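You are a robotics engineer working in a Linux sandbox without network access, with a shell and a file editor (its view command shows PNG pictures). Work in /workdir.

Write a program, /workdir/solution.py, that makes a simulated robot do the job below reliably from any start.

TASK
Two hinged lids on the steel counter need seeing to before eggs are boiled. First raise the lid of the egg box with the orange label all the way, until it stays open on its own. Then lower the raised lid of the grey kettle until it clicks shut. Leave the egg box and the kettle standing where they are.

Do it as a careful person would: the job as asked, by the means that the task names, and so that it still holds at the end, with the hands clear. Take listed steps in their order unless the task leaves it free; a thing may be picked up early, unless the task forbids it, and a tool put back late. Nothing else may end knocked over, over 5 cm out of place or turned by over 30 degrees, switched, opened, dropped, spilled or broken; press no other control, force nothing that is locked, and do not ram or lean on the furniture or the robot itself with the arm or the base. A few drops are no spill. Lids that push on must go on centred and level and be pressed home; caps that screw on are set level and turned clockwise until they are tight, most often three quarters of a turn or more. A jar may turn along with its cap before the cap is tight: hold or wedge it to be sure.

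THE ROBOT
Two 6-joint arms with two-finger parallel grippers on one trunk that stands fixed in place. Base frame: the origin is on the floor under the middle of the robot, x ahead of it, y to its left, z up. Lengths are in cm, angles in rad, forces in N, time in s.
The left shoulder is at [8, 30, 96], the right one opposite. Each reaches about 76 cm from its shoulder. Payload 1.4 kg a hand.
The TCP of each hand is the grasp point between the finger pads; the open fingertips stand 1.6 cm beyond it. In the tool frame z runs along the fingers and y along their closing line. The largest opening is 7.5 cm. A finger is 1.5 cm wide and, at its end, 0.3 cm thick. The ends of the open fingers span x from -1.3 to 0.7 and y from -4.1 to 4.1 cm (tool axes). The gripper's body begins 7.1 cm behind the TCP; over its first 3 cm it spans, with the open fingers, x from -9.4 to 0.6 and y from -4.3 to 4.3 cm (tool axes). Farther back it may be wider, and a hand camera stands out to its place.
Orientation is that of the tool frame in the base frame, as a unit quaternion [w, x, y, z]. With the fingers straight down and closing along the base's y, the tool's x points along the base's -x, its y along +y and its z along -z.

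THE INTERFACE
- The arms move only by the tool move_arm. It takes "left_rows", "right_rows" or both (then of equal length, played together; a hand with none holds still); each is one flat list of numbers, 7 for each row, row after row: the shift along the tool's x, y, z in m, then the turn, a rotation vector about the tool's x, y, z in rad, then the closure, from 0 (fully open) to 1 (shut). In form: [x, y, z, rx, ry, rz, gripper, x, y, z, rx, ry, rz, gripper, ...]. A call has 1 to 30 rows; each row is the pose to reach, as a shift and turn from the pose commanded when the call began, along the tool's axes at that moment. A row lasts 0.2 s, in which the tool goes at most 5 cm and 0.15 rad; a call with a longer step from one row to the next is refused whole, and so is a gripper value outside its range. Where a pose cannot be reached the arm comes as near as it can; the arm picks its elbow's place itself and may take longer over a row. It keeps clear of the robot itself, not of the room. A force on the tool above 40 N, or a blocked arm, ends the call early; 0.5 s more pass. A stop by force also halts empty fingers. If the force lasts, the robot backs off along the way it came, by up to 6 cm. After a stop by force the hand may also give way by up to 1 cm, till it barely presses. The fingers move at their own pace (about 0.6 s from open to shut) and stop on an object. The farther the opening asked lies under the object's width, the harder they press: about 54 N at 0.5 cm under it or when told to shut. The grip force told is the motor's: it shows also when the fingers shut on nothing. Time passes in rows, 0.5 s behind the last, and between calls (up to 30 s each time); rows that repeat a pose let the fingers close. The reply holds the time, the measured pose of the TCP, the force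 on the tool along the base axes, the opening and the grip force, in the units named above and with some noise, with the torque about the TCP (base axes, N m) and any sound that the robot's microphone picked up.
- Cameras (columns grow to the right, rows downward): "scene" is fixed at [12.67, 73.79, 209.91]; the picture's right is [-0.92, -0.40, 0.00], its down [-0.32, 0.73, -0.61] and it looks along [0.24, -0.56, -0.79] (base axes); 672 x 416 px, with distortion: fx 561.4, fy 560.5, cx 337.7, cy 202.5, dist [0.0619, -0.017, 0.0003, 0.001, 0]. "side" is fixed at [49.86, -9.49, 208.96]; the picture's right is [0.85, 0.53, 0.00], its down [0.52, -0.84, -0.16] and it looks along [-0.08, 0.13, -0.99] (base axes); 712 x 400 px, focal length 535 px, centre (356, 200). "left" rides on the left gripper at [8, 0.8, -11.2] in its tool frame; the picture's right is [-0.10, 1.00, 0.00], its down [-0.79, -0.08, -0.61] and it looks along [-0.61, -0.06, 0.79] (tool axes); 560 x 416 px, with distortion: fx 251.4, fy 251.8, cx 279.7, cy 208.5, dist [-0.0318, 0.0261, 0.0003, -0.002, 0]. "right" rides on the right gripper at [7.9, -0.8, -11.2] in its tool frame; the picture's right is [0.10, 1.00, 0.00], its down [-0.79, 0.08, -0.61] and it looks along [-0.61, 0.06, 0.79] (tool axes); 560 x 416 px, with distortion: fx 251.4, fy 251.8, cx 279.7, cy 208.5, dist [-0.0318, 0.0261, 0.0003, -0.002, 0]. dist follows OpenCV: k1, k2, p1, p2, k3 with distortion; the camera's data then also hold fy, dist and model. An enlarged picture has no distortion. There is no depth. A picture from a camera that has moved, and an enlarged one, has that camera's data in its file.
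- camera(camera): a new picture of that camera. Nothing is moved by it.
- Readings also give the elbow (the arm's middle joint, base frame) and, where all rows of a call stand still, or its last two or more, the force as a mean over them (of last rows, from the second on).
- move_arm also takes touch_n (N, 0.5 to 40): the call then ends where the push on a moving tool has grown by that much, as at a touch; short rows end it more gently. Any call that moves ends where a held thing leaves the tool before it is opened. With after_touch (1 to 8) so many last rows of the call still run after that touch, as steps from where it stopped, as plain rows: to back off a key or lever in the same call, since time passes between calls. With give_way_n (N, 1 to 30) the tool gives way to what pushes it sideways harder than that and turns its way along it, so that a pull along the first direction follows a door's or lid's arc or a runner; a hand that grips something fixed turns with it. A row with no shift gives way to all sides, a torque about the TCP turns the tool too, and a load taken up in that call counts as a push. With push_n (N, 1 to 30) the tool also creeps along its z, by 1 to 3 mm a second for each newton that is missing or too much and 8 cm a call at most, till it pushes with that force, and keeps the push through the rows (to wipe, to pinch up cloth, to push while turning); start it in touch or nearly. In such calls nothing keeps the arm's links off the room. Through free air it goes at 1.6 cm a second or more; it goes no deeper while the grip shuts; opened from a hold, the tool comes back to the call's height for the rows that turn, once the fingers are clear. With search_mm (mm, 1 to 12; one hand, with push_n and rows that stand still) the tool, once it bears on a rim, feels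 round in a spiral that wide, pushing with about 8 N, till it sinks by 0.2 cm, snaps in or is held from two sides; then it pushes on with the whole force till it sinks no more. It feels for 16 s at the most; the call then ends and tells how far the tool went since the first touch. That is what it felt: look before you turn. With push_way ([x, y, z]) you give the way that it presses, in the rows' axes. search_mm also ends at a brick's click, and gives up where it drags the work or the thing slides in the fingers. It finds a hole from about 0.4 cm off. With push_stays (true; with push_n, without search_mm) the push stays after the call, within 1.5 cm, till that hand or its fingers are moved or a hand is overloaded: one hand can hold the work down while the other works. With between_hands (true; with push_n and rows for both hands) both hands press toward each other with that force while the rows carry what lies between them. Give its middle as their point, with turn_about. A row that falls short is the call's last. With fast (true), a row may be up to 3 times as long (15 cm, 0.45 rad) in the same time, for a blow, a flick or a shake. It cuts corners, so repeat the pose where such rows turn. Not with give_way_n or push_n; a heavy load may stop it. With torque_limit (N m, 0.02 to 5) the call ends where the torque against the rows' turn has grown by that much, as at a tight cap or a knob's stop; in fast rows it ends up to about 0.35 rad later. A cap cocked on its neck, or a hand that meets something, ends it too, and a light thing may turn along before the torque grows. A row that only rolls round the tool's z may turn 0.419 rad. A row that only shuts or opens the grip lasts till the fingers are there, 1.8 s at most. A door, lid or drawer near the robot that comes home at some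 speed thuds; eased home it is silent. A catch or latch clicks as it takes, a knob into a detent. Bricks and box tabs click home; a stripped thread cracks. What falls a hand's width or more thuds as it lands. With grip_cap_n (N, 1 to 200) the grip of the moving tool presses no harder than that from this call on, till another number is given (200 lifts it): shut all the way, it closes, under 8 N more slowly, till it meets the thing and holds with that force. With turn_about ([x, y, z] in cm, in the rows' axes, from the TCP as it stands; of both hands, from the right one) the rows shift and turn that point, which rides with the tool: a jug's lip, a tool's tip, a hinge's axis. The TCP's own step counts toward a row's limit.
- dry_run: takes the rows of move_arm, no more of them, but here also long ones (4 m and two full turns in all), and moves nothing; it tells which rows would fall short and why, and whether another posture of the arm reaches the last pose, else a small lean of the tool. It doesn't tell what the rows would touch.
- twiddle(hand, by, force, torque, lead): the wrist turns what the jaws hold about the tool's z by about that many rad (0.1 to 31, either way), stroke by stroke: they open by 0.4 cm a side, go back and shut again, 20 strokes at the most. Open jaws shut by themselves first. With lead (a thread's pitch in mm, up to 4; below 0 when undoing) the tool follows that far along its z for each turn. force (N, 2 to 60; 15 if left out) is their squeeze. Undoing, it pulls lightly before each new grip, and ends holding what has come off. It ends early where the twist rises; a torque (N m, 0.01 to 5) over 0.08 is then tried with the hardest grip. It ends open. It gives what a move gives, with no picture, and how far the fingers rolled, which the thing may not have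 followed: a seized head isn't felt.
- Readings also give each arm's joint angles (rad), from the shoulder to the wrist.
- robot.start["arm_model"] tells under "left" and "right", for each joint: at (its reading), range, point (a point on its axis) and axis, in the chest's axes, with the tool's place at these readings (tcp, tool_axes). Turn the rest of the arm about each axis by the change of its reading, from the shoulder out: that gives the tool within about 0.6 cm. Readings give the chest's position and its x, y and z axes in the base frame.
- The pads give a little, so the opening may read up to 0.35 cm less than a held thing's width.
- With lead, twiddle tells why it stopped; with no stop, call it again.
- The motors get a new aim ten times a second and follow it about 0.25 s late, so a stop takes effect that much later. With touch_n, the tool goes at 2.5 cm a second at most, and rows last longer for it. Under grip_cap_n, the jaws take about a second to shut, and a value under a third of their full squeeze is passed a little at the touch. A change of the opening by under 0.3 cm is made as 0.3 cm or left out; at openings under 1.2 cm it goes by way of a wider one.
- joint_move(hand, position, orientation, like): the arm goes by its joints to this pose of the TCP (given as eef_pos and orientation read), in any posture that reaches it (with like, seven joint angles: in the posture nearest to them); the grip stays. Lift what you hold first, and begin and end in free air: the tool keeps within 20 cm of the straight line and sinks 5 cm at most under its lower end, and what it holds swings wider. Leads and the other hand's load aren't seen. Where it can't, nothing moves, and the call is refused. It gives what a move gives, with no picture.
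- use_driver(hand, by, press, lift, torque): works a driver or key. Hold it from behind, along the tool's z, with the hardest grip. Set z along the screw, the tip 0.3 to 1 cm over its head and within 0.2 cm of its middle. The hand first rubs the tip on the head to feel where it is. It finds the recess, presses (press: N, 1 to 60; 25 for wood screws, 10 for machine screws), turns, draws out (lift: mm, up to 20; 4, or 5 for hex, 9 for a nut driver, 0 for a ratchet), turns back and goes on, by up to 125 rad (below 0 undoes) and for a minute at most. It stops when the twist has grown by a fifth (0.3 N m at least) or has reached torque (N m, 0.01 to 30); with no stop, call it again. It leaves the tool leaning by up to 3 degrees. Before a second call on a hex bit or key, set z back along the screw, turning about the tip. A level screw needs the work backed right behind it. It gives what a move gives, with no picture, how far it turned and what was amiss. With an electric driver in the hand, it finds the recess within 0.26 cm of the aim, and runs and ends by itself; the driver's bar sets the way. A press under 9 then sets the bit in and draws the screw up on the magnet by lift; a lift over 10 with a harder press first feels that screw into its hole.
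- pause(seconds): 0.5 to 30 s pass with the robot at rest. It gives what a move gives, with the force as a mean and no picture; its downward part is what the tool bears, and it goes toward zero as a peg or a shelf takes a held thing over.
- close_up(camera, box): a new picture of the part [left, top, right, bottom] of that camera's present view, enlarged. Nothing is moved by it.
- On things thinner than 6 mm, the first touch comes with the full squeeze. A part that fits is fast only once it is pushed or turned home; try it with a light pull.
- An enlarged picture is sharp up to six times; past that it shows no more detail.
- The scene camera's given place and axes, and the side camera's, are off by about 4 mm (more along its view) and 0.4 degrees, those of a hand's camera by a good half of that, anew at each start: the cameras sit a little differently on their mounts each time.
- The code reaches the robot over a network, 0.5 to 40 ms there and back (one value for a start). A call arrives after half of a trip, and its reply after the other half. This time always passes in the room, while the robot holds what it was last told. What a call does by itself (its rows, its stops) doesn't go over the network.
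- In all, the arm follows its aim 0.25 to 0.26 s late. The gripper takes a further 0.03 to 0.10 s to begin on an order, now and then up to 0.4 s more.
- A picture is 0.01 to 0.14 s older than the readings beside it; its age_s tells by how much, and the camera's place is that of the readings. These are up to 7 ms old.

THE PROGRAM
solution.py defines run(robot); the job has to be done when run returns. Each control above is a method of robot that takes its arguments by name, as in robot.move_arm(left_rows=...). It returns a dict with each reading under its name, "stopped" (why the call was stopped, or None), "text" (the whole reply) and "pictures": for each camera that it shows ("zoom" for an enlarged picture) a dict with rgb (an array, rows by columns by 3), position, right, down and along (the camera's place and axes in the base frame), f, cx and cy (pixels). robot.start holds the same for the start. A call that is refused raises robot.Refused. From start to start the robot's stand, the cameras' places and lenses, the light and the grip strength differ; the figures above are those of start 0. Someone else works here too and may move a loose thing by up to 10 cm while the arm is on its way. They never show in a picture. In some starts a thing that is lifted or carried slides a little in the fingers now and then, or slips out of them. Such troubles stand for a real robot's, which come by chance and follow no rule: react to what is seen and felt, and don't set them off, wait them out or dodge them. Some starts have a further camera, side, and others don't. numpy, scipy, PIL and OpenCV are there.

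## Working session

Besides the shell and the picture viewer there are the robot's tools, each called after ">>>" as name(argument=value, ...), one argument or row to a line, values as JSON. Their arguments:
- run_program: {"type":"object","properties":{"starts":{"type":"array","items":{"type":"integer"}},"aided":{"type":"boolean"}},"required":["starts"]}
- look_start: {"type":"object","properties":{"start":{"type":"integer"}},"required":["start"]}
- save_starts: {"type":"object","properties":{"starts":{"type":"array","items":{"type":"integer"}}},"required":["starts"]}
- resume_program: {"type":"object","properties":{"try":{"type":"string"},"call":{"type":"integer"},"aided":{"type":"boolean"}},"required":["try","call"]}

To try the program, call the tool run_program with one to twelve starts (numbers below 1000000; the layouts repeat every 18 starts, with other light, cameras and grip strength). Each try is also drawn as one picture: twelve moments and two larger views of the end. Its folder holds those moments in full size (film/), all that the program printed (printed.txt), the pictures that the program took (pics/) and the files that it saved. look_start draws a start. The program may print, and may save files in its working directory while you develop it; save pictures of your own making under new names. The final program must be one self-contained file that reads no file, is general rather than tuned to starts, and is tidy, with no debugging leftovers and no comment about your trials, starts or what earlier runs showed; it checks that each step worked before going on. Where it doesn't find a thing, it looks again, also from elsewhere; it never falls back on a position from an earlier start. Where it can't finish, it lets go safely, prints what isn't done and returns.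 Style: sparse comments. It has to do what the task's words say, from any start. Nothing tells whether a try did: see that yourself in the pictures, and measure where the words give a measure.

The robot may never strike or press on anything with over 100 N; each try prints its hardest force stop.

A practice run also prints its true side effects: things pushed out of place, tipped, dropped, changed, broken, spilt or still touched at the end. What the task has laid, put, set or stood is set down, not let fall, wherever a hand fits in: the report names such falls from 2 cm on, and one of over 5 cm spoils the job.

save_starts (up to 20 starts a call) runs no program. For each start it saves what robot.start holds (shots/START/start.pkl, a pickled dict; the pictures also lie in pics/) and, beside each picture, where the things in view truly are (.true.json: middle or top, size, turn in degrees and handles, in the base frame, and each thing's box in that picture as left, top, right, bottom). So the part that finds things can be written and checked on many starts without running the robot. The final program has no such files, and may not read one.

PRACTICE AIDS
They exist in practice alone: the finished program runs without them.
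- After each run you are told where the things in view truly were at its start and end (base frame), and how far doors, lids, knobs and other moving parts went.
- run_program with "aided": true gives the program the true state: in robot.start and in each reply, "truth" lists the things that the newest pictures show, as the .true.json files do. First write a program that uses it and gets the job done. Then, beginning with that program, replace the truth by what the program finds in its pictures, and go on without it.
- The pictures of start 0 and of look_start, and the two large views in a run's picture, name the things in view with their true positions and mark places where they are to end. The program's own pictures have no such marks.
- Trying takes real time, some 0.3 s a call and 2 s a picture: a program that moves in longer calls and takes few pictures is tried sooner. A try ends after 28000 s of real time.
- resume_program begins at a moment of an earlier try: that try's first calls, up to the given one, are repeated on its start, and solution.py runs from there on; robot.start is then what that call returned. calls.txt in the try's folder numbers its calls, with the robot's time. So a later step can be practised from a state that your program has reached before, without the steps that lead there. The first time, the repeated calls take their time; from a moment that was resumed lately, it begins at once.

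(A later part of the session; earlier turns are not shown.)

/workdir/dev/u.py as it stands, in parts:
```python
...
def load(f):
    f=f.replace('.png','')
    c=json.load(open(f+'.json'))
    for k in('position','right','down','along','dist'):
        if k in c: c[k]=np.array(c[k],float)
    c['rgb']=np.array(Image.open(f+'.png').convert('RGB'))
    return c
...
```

```bash
cd /workdir; cat dev/ket.py dev/t1.py dev/t5.py dev/u.py dev/tile.py
```

```text
from scipy.optimize import minimize
def ring(r,z,y=0.0,n=20):
    a=np.arange(n)*2*np.pi/n
    return np.column_stack([r*np.cos(a),y+r*np.sin(a),np.full(n,z)])
def ball(c,r):
    return np.vstack([ring(np.sqrt(1-z*z),z,n=8) for z in(-.92,-.4,.4,.92)])*np.array(r)*1.04+c
def block(xs,ys,zs): return np.array([[x,y,z] for x in xs for y in ys for z in zs],float)
def swing(P,hinge,deg): return (P-hinge)@rot([np.radians(deg),0,0]).T+hinge
KH=np.array([0,-6.2,19.9])
PAR=dict(rb=7.8,rm=7.1,rt=5.9,zt=19.6,rl=5.9,cut=4.0,zl0=19.6,zl1=20.1,rd=3.0,zd=20.7,rp=5.2,zp=19.1,ky=1.5,kz=22.0,kr=1.3,kh=0.6,
 h0z=18.3,h1y=-10.8,h1z=18.0,h2y=-12.7,h2z=16.0,h3y=-12.7,h3z=6.5,h4y=-11.2,h4z=4.9,h5z=4.5,hr=1.1,ri=5.55,sy=8.0,zf=1.0)
def kettle_parts(lid,P=PAR):
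    g=type('G',(),P)
    H=[(0,-6.3,g.h0z),(0,g.h1y,g.h1z),(0,g.h2y,g.h2z),(0,g.h3y,g.h3z),(0,g.h4y,g.h4z),(0,-8,g.h5z)]
    fit=[np.vstack([ball(a,g.hr),ball(b,g.hr)]) for a,b in zip(H,H[1:])]+[block((9.7,12.2),(-1.2,1.2),(2,2.6))@rz(np.radians(210)).T]
    spout=np.array([[-3.3,4.9,g.zt],[3.3,4.9,g.zt],[-.5,g.sy,g.zt],[.5,g.sy,g.zt],[0,6.2,15.5]])
    body=[(np.vstack([ring(g.rb,0),ring(g.rb,g.zf)]),-1.0),(np.vstack([ring(g.rb,g.zf),ring(g.rm,10),ring(g.rt,g.zt)]),-.25),(spout,-.25)]
    mouth=[(ring(g.ri,g.zt),-.8),(spout[:4]-[0,.5,0],-.8)]
    disc=np.vstack([ring(g.rl,g.zl0),ring(g.rl,g.zl1),ring(g.rd,g.zd),ring(g.rp,g.zp)]);disc[:,1]=np.minimum(disc[:,1],g.cut)
    top=[disc,ball((0,g.ky,g.kz),(g.kr,g.kr,g.kh)),np.vstack([ring(.45,20.5,g.ky,6),ring(.45,g.kz,g.ky,6)])]
    return fit,body,mouth,[(swing(p,KH,lid),-1.0) for p in top]
def kettle_scene(parts,eye):
    fit,body,mouth,top=parts
    behind=[p for p in fit if p.mean(0)[:2]@eye[:2]<0 and eye[2]<4*np.hypot(*eye[:2])]
    front=[p for p in fit if not any(p is b for b in behind)]
    return [(p,-1.0) for p in behind]+body+(mouth if eye[2]>19.6 else [])+[(p,-1.0) for p in front]+top
def paint(view,scene,p,R,scale,corner,size):
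    img=np.zeros(size[::-1],np.uint8)
    u=((view.pixel(np.vstack([s for s,_ in scene])@R.T+p)+.5)*scale-.5-corner)*16
    i=0
    for s,shade in scene:
        cv2.fillConvexPoly(img,cv2.convexHull(u[i:i+len(s)].round().astype(np.int32)),int(-250*shade),cv2.LINE_8,4);i+=len(s)
    return img
class Edges:
    def __init__(s,view,scale,blur=1.0,hide=None):
        s.view,s.scale,s.blur=view,scale,blur
        g=np.log(view.rgb.mean(2)+12)
        g=cv2.GaussianBlur(cv2.resize(g,None,fx=scale,fy=scale,interpolation=cv2.INTER_AREA if scale<1 else cv2.INTER_LINEAR),(0,0),blur)
        gy,gx=np.gradient(g);n=np.hypot(gx,gy)+0.05/blur
        s.mask=np.ones_like(g) if hide is None else 1-cv2.resize(hide,g.shape[::-1],interpolation=cv2.INTER_AREA)
        s.field=np.gradient(gx/n*s.mask,axis=1)+np.gradient(gy/n*s.mask,axis=0)
        s.field[[0,-1]]=0;s.field[:,[0,-1]]=0
    def stamp(s,parts,p,R):
        scene=kettle_scene(parts,(s.view.p-p)@R)
        u=s.view.pixel(np.vstack([q for q,_ in scene])@R.T+p)*s.scale
        lim=np.array(s.field.shape[::-1])
        lo=np.clip(np.floor(u.min(0))-3,-20,lim).astype(int);hi=np.clip(np.ceil(u.max(0))+4,0,lim+20).astype(int)
        if (hi-lo).min()<8:return None
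        img=paint(s.view,scene,p,R,s.scale*3,lo*3+0,tuple((hi-lo)*3))
        img=cv2.resize(img,tuple(hi-lo),interpolation=cv2.INTER_AREA).astype(np.float32)/250
        return img,lo
    def window(s,img,lo,size):
        M=np.float32([[1,0,-lo[0]],[0,1,-lo[1]]]);return cv2.warpAffine(img,M,(int(size[0]),int(size[1])),flags=cv2.INTER_NEAREST)
    def scores(s,parts,p,R,reach=0):
        got=s.stamp(parts,p,R)
        if got is None:return np.zeros((2*reach+1,)*2,np.float32)
        img,lo=got;size=np.array(img.shape[::-1])
        edge=np.hypot(*np.gradient(cv2.GaussianBlur(img,(0,0),0.8)))
        seen=(edge*s.window(s.mask,lo,size)).sum()
        F=s.window(s.field,lo-reach,size+2*reach)
        num=cv2.matchTemplate(F,img,cv2.TM_CCORR) if reach else np.array([[(F*img).sum()]])
        return num/(0.6*seen+0.4*edge.sum()+1e-3)
def search_kettle(views,parts,xs=(38,78),ys=(-45,45)):
    X,Y=np.meshgrid(np.arange(*xs,1.),np.arange(*ys,1.),indexing='ij');yaws=np.radians(np.arange(0,360,20))
    S=np.zeros((len(yaws),)+X.shape);mid=np.array([0,0,18.])
    for v in views:
        px=v.f/np.linalg.norm(v.p-[55,0,105]);E=Edges(v,2/px,1.2)
        for i in range(0,X.shape[0],10):
            for j in range(0,X.shape[1],10):
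                P=np.stack([X[i:i+10,j:j+10],Y[i:i+10,j:j+10],COUNTER+0*X[i:i+10,j:j+10]],-1);c=P.mean((0,1))
                du=(v.pixel(P+mid)-v.pixel(c+mid))*E.scale;r=int(np.abs(du).max())+1
                if not v.inside(v.pixel(c+mid),-30):continue
                for k,a in enumerate(yaws):
                    S[k,i:i+10,j:j+10]+=sample(E.scores(parts,c,rz(a),r),du+r)/len(views)
    out=[]
    for n in range(4):
        k,i,j=np.unravel_index(S.argmax(),S.shape);out.append((S[k,i,j],X[i,j],Y[i,j],yaws[k]))
        S[np.ix_(np.arange(k-1,k+2)%len(yaws),range(max(0,i-3),min(i+4,S.shape[1])),range(max(0,j-3),min(j+4,S.shape[2])))]=-1
    return out
def climb(f,x,step,rounds):
    x=np.array(x,float);o=minimize(lambda v:-f(v),x,method='Nelder-Mead',options=dict(initial_simplex=np.vstack([x,x+np.diag(step)]),maxfev=rounds,xatol=0.01,fatol=1e-4))
    return o.x,-o.fun
import sys,time;sys.path.insert(0,'/workdir/dev')
exec(open('/workdir/dev/kin.py').read());exec(open('/workdir/dev/vis.py').read())
from u import load,Image,ImageDraw
np.set_printoptions(precision=2,suppress=True,linewidth=170)
def draw(v,p,R,lines,sc=1):
    im=cv2.resize(v.rgb.astype(np.uint8),None,fx=sc,fy=sc,interpolation=cv2.INTER_CUBIC)
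    for L in lines:
        L=np.array(L,float);P=np.concatenate([np.linspace(a,b,12) for a,b in zip(L,L[1:])]);u=(v.pixel(P@R.T+p)+.5)*sc-.5
        cv2.polylines(im,[(u*16).astype(np.int32)],False,(0,80,255),1,cv2.LINE_AA,4)
    return im
def rect(x0,x1,y0,y1,z):return[[x0,y0,z],[x1,y0,z],[x1,y1,z],[x0,y1,z],[x0,y0,z]]
BOX=[rect(-5.77,5.77,.43,3.58,8.3),rect(-7.8,7.8,-5.3,5.3,3.4),rect(-2,2,5.2,5.85,4.0)]
if __name__=='__main__':
  import glob
  ims=[]
  for f in sorted(glob.glob('/workdir/runs/006_start16/pics/*left.png'))[1:]+['/workdir/runs/006_start16/pics/024_zoom.png']+sorted(glob.glob('/workdir/runs/004_start1/pics/*left.png'))[1:]:
    v=View(load(f));t=time.time();B=np.array([53,-17,91.]) if '16' in f.split('/')[3] else np.array([58,-17,91.])
    p,R,s=fit_label(v,B,np.eye(3),30 if 'zoom' in f else 1,0 if 'zoom' in f else 0.175)
    print(f[-30:],'ncc %.2f'%s,'cam true-read',R.T@(v.p-p)+B-v.p,'rot err',np.degrees(rotvec(R.T)),'%.2f'%(time.time()-t))
    cam=np.array([8,.8,-11.2]);Rc=np.column_stack([[-.1,1,0],[-.79,-.08,-.61],[-.61,-.06,.79]]);Rt=v.R@Rot.from_matrix(Rc).as_matrix().T;tcp=v.p-Rt@cam
    print('    tcp true-read',R.T@(tcp-p)+B-tcp)
    ims.append(draw(v,p,R,BOX)[:400,:560])
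  Image.fromarray(np.vstack([np.hstack(ims[1:4]),np.hstack(ims[4:7])])).save('/workdir/dev/m0.png')
exec(open('/workdir/dev/t1.py').read().split("if __name__")[0]);exec(open('/workdir/dev/ket.py').read())
import pickle,json,glob
def tru(s):
    th={}
    for f in glob.glob(f'/workdir/shots/{s}/pics/*.true.json'):
        for t in json.load(open(f))['things']: th[t['name']]=t
    return th
if __name__=='__main__':
  parts=kettle_parts(81.8)
  for s in sys.argv[2:]:
    d=pickle.load(open(f'/workdir/shots/{s}/start.pkl','rb'));K=np.array(tru(s)['kettle']['centre'])+[0,3.1,0]
    v=View(d['pictures'][sys.argv[1]]);t=time.time()
    E=Edges(v,1,1.0);o=[]
    for sc,x,y,a in search_kettle([v],parts):
        z,q=climb(lambda z:E.scores(parts,np.r_[z[:2],COUNTER],rz(z[2]/10))[0,0],[x,y,a*10],[.7,.7,1.5],80)
        o.append('%.2f>%.2f (%.1f %.1f %.0f)'%(sc,q,z[0]-K[0],z[1]-K[1],(np.degrees(z[2]/10)+180)%360-180))
    print(s,' | '.join(o),'%.1fs'%(time.time()-t))
import numpy as np, json, cv2, pickle
from PIL import Image, ImageDraw
def load(f):
    f=f.replace('.png','')
    c=json.load(open(f+'.json'))
    for k in('position','right','down','along','dist'):
        if k in c: c[k]=np.array(c[k],float)
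    c['rgb']=np.array(Image.open(f+'.png').convert('RGB'))
    return c
def proj(c,P):
    d=np.asarray(P,float)-c['position']
    z=d@c['along'];x=d@c['right']/z;y=d@c['down']/z
    if c.get('dist') is not None:
        k1,k2,p1,p2,k3=c['dist'];r=x*x+y*y;g=1+r*(k1+r*(k2+r*k3))
        x,y=x*g+2*p1*x*y+p2*(r+2*x*x),y*g+p1*(r+2*y*y)+2*p2*x*y
    return np.stack([c['cx']+c['f']*x,c['cy']+c.get('fy',c['f'])*y],-1)
def ortho(c,cx,cy,z,hw,hh,s):
    X,Y=np.meshgrid(np.arange(-hw,hw,1/s),np.arange(-hh,hh,1/s))
    P=np.stack([cx-X,cy+Y,z+0*X],-1)
    u=proj(c,P).astype(np.float32)
    return cv2.remap(c['rgb'],u[...,0],u[...,1],cv2.INTER_CUBIC)
import sys
from PIL import Image,ImageDraw
out=sys.argv[1];n=int(sys.argv[2]);sc=float(sys.argv[3])
ims=[]
for f in sys.argv[4:]:
    im=Image.open(f).convert('RGB');im=im.resize((int(im.width*sc),int(im.height*sc)),Image.LANCZOS);ImageDraw.Draw(im).text((3,3),f.replace('runs/','').replace('pics/',''),fill=(255,0,0));ims.append(im)
W=max(i.width for i in ims);H=max(i.height for i in ims)
M=Image.new('RGB',(W*n,H*((len(ims)+n-1)//n)))
for k,i in enumerate(ims):M.paste(i,((k%n)*W,(k//n)*H))
M.save(out)
```

View /workdir/start0/pics/000_scene.png

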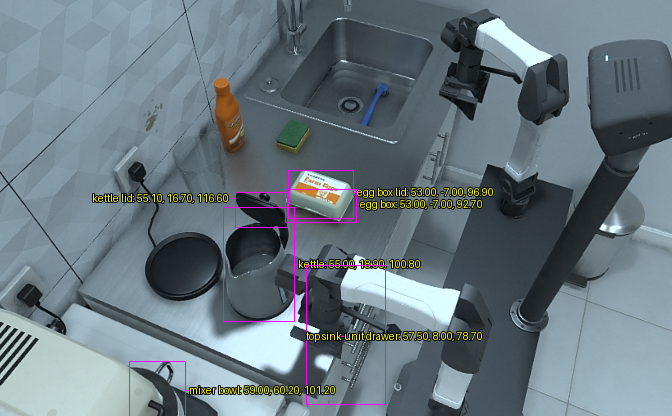

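```bash
cd /workdir; ls runs/011_start1 runs/011_start1/pics runs/012_start1/pics runs/010_start1/pics; cat dev/e7.py; python3 dev/tile.py dev/m0.png 3 0.8 $(ls runs/011_start1/pics/*left.png runs/012_start1/pics/*left.png | head -12); python3 -c "
import pickle
d=pickle.load(open('shots/0/start.pkl','rb'))
print([k for k in d]); print(d['arm_model']['left']); print({k:v for k,v in d['pictures']['left'].items() if k!='rgb'})
"; cat shots/0/pics/000_side.true.json | head -c 3000
```

```text
runs/010_start1/pics:
079_right.json
079_right.png
080_side.json
080_side.png
089_right.json
089_right.png
090_scene.json
090_scene.png
091_zoom.json
091_zoom.png
096_right.json
096_right.png
097_scene.json
097_scene.png
098_zoom.json
098_zoom.png
105_right.json
105_right.png
106_scene.json
106_scene.png
107_zoom.json
107_zoom.png
111_right.json
111_right.png
112_scene.json
112_scene.png
113_zoom.json
113_zoom.png

runs/011_start1:
calls.txt
film
film.png
pics
printed.txt
solution.py

runs/011_start1/pics:
000_left.json
000_left.png
000_right.json
000_right.png
000_scene.json
000_scene.png
000_side.json
000_side.png
004_left.json
004_left.png
006_left.json
006_left.png
010_left.json
010_left.png
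011_side.json
011_side.png
019_left.json
019_left.png
020_side.json
020_side.png
028_left.json
028_left.png
029_side.json
029_side.png
035_left.json
035_left.png
038_left.json
038_left.png
039_zoom.json
039_zoom.png
040_zoom.json
040_zoom.png

runs/012_start1/pics:
015_side.json
015_side.png
018_zoom.json
018_zoom.png
019_zoom.json
019_zoom.png
020_zoom.json
020_zoom.png
021_zoom.json
021_zoom.png
022_zoom.json
022_zoom.png
023_zoom.json
023_zoom.png
024_zoom.json
024_zoom.png
025_zoom.json
025_zoom.png
027_zoom.json
027_zoom.png
028_zoom.json
028_zoom.png
029_zoom.json
029_zoom.png
030_zoom.json
030_zoom.png
031_zoom.json
031_zoom.png
032_zoom.json
032_zoom.png
033_zoom.json
033_zoom.png
034_zoom.json
034_zoom.png
036_zoom.json
036_zoom.png
037_zoom.json
037_zoom.png
038_zoom.json
038_zoom.png
039_zoom.json
039_zoom.png
040_zoom.json
040_zoom.png
041_zoom.json
041_zoom.png
042_zoom.json
042_zoom.png
043_zoom.json
043_zoom.png
046_zoom.json
046_zoom.png
047_zoom.json
047_zoom.png
048_zoom.json
048_zoom.png
049_zoom.json
049_zoom.png
050_zoom.json
050_zoom.png
051_zoom.json
051_zoom.png
052_zoom.json
052_zoom.png
053_zoom.json
053_zoom.png
055_zoom.json
055_zoom.png
056_zoom.json
056_zoom.png
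057_zoom.json
057_zoom.png
058_zoom.json
058_zoom.png
059_zoom.json
059_zoom.png
060_zoom.json
060_zoom.png
061_zoom.json
061_zoom.png
062_zoom.json
062_zoom.png
import time
def run(robot):
    a=H(robot,'left');a.g=1.0
    robot.camera(camera='side')
    for i in range(16):
        a.go(a.p+[0,0.25,0]);stk(a,'step %d %s'%(i,a.pos()))
        if truth(a.last)['kettle lid']['now']<81.5:
            L=[]
            for j in range(8):
                time.sleep(0.05);o=robot.close_up(camera='side',box=[0,0,712,400]);L.append((o.get('time_s'),truth(o)['kettle lid']['now'],o.get('heard')))
            print(L)
            if L[-1][1]<1:break
['stopped', 'text', 'time_s', 'left_eef_pos', 'left_orientation', 'left_contact_force', 'left_wrist_torque', 'left_grip_width', 'left_grasp_force', 'left_joint angles', 'left_elbow', 'right_eef_pos', 'right_orientation', 'right_contact_force', 'right_wrist_torque', 'right_grip_width', 'right_grasp_force', 'right_joint angles', 'right_elbow', 'chest position', 'chest axes', 'pictures', 'arm_model']
{'at': [0.00559, 0.08849, 0.0, 1.52786, 1.54025, 1.57813, -0.00454], 'range': [[-2.58309, 3.01942], [-1.53589, 2.05949], [0.0, 0.0], [0.03491, 3.05433], [-1.53589, 1.53589], [0.03491, 3.10669], [-2.05949, 2.05949]], 'point': [[6.0, 30.0, -4.09], [8.0, 29.99, 0.0], [8.0, 29.99, 0.0], [10.34, 29.97, 26.3], [35.08, 29.83, 31.17], [38.92, 29.81, 23.71], [34.92, 29.86, 20.24]], 'axis': [[0.0, 0.0, -1.0], [0.0056, 1.0, 0.0], [0.0, 0.0, 0.0], [0.0056, 1.0, 0.0], [0.0056, 1.0, 0.0], [0.9999, -0.0056, -0.0151], [0.0151, -0.0074, 0.9999]], 'slides': [False, False, False, False, False, False, False], 'tcp': [30.32, 30.0, 7.21], 'tool_axes': [[-0.9998, 0.0102, 0.0151], [0.0103, 0.9999, 0.0072], [-0.0151, 0.0074, -0.9999]]}
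{'position': array([ 22.55,  30.83, 114.56]), 'right': array([0.1074, 0.9942, 0.0039]), 'down': array([ 0.7954, -0.0882,  0.5997]), 'along': array([ 0.5966, -0.0613, -0.8002]), 'f': 251.4, 'cx': 279.7, 'cy': 208.5, 'fy': 251.8, 'dist': array([-0.0318,  0.0261,  0.0003, -0.002 ,  0.    ]), 'model': 'radial', 'age_s': 0.078}
{"time_s": 0.0, "things": [{"name": "egg box lid", "centre": [53.0, -7.0, 96.9], "handles": [[53.0, -1.4, 95.0]], "moves": "turns", "axis": [1.0, 0.0, 0.0], "pivot": [53.0, -12.3, 94.5], "now": -0.0, "shut_open": [0.0, 150.0], "box": [333, 245, 414, 319]}, {"name": "kettle lid", "centre": [55.1, 16.7, 116.6], "handles": [[55.0, 14.6, 118.6]], "moves": "turns", "axis": [1.0, 0.0, 0.0], "pivot": [55.0, 15.8, 110.9], "now": 81.8, "shut_open": [0.0, 82.0], "box": [428, 148, 490, 191]}, {"name": "kettle switch", "centre": [45.3, 16.5, 93.2], "handles": [[44.9, 16.2, 93.6]], "moves": "turns", "axis": [0.5, -0.87, 0.0], "pivot": [48.7, 18.4, 93.2], "now": 0.0, "shut_open": [0.0, 14.0], "box": [393, 166, 415, 177]}, {"name": "kettle", "centre": [55.0, 18.9, 100.8], "size": [21.9, 15.6, 19.6], "yaw": -90.0, "tilt": 0, "foot_top_z": [91.0, 110.6], "handles": [[55.0, 9.5, 102.3]], "box": [414, 118, 498, 224]}, {"name": "top sink unit drawer", "centre": [57.5, 8.0, 78.7], "handles": [[33.0, 8.0, 80.5]], "moves": "slides", "axis": [-1.0, 0.0, 0.0], "now": 0.0, "shut_open": [0.0, 47.5]}, {"name": "mixer bowl", "centre": [59.0, 60.2, 101.2], "size": [23.7, 20.0, 15.0], "yaw": -90.0, "tilt": 0, "foot_top_z": [93.6, 108.7], "handles": [[59.0, 49.0, 103.6]], "box": [522, 0, 616, 70]}, {"name": "stand mixer beater", "centre": [59.0, 62.0, 102.7], "moves": "turns", "axis": [0.0, 0.0, 1.0], "pivot": [59.0, 62.0, 108.4], "now": 0.0, "shut_open": [0.0, 180.0], "box": [552, 11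, 574, 40]}, {"name": "egg box", "centre": [53.0, -7.0, 92.7], "size": [15.6, 10.6, 3.4], "yaw": -180.0, "tilt": 0, "foot_top_z": [91.0, 94.4], "box": [330, 241, 418, 323]}]}ls: cannot access 'runs/012_start1/pics/*left.png': No such file or directory
```

View /workdir/dev/m0.png

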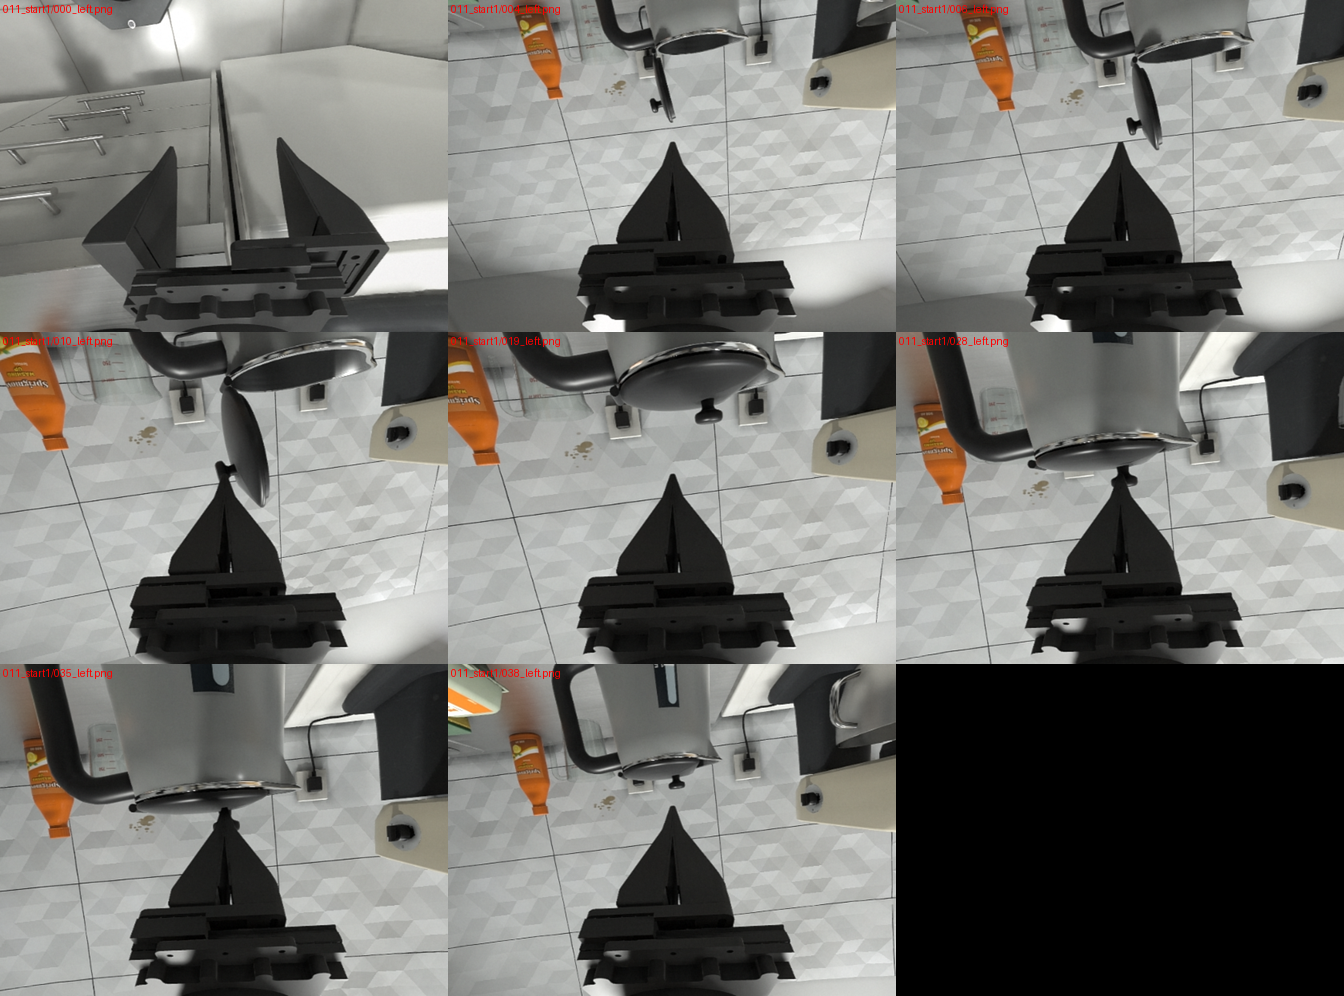

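```bash
cd /workdir; python3 dev/tile.py dev/m0.png 3 0.8 runs/010_start1/pics/{079,089,096,111}_right.png runs/010_start1/pics/{098,113}_zoom.png $(ls runs/008_start1/pics/*right.png | sed -n '2p;3p;6p'); ls runs/008_start1/pics | wc -l
```

```text
44
```

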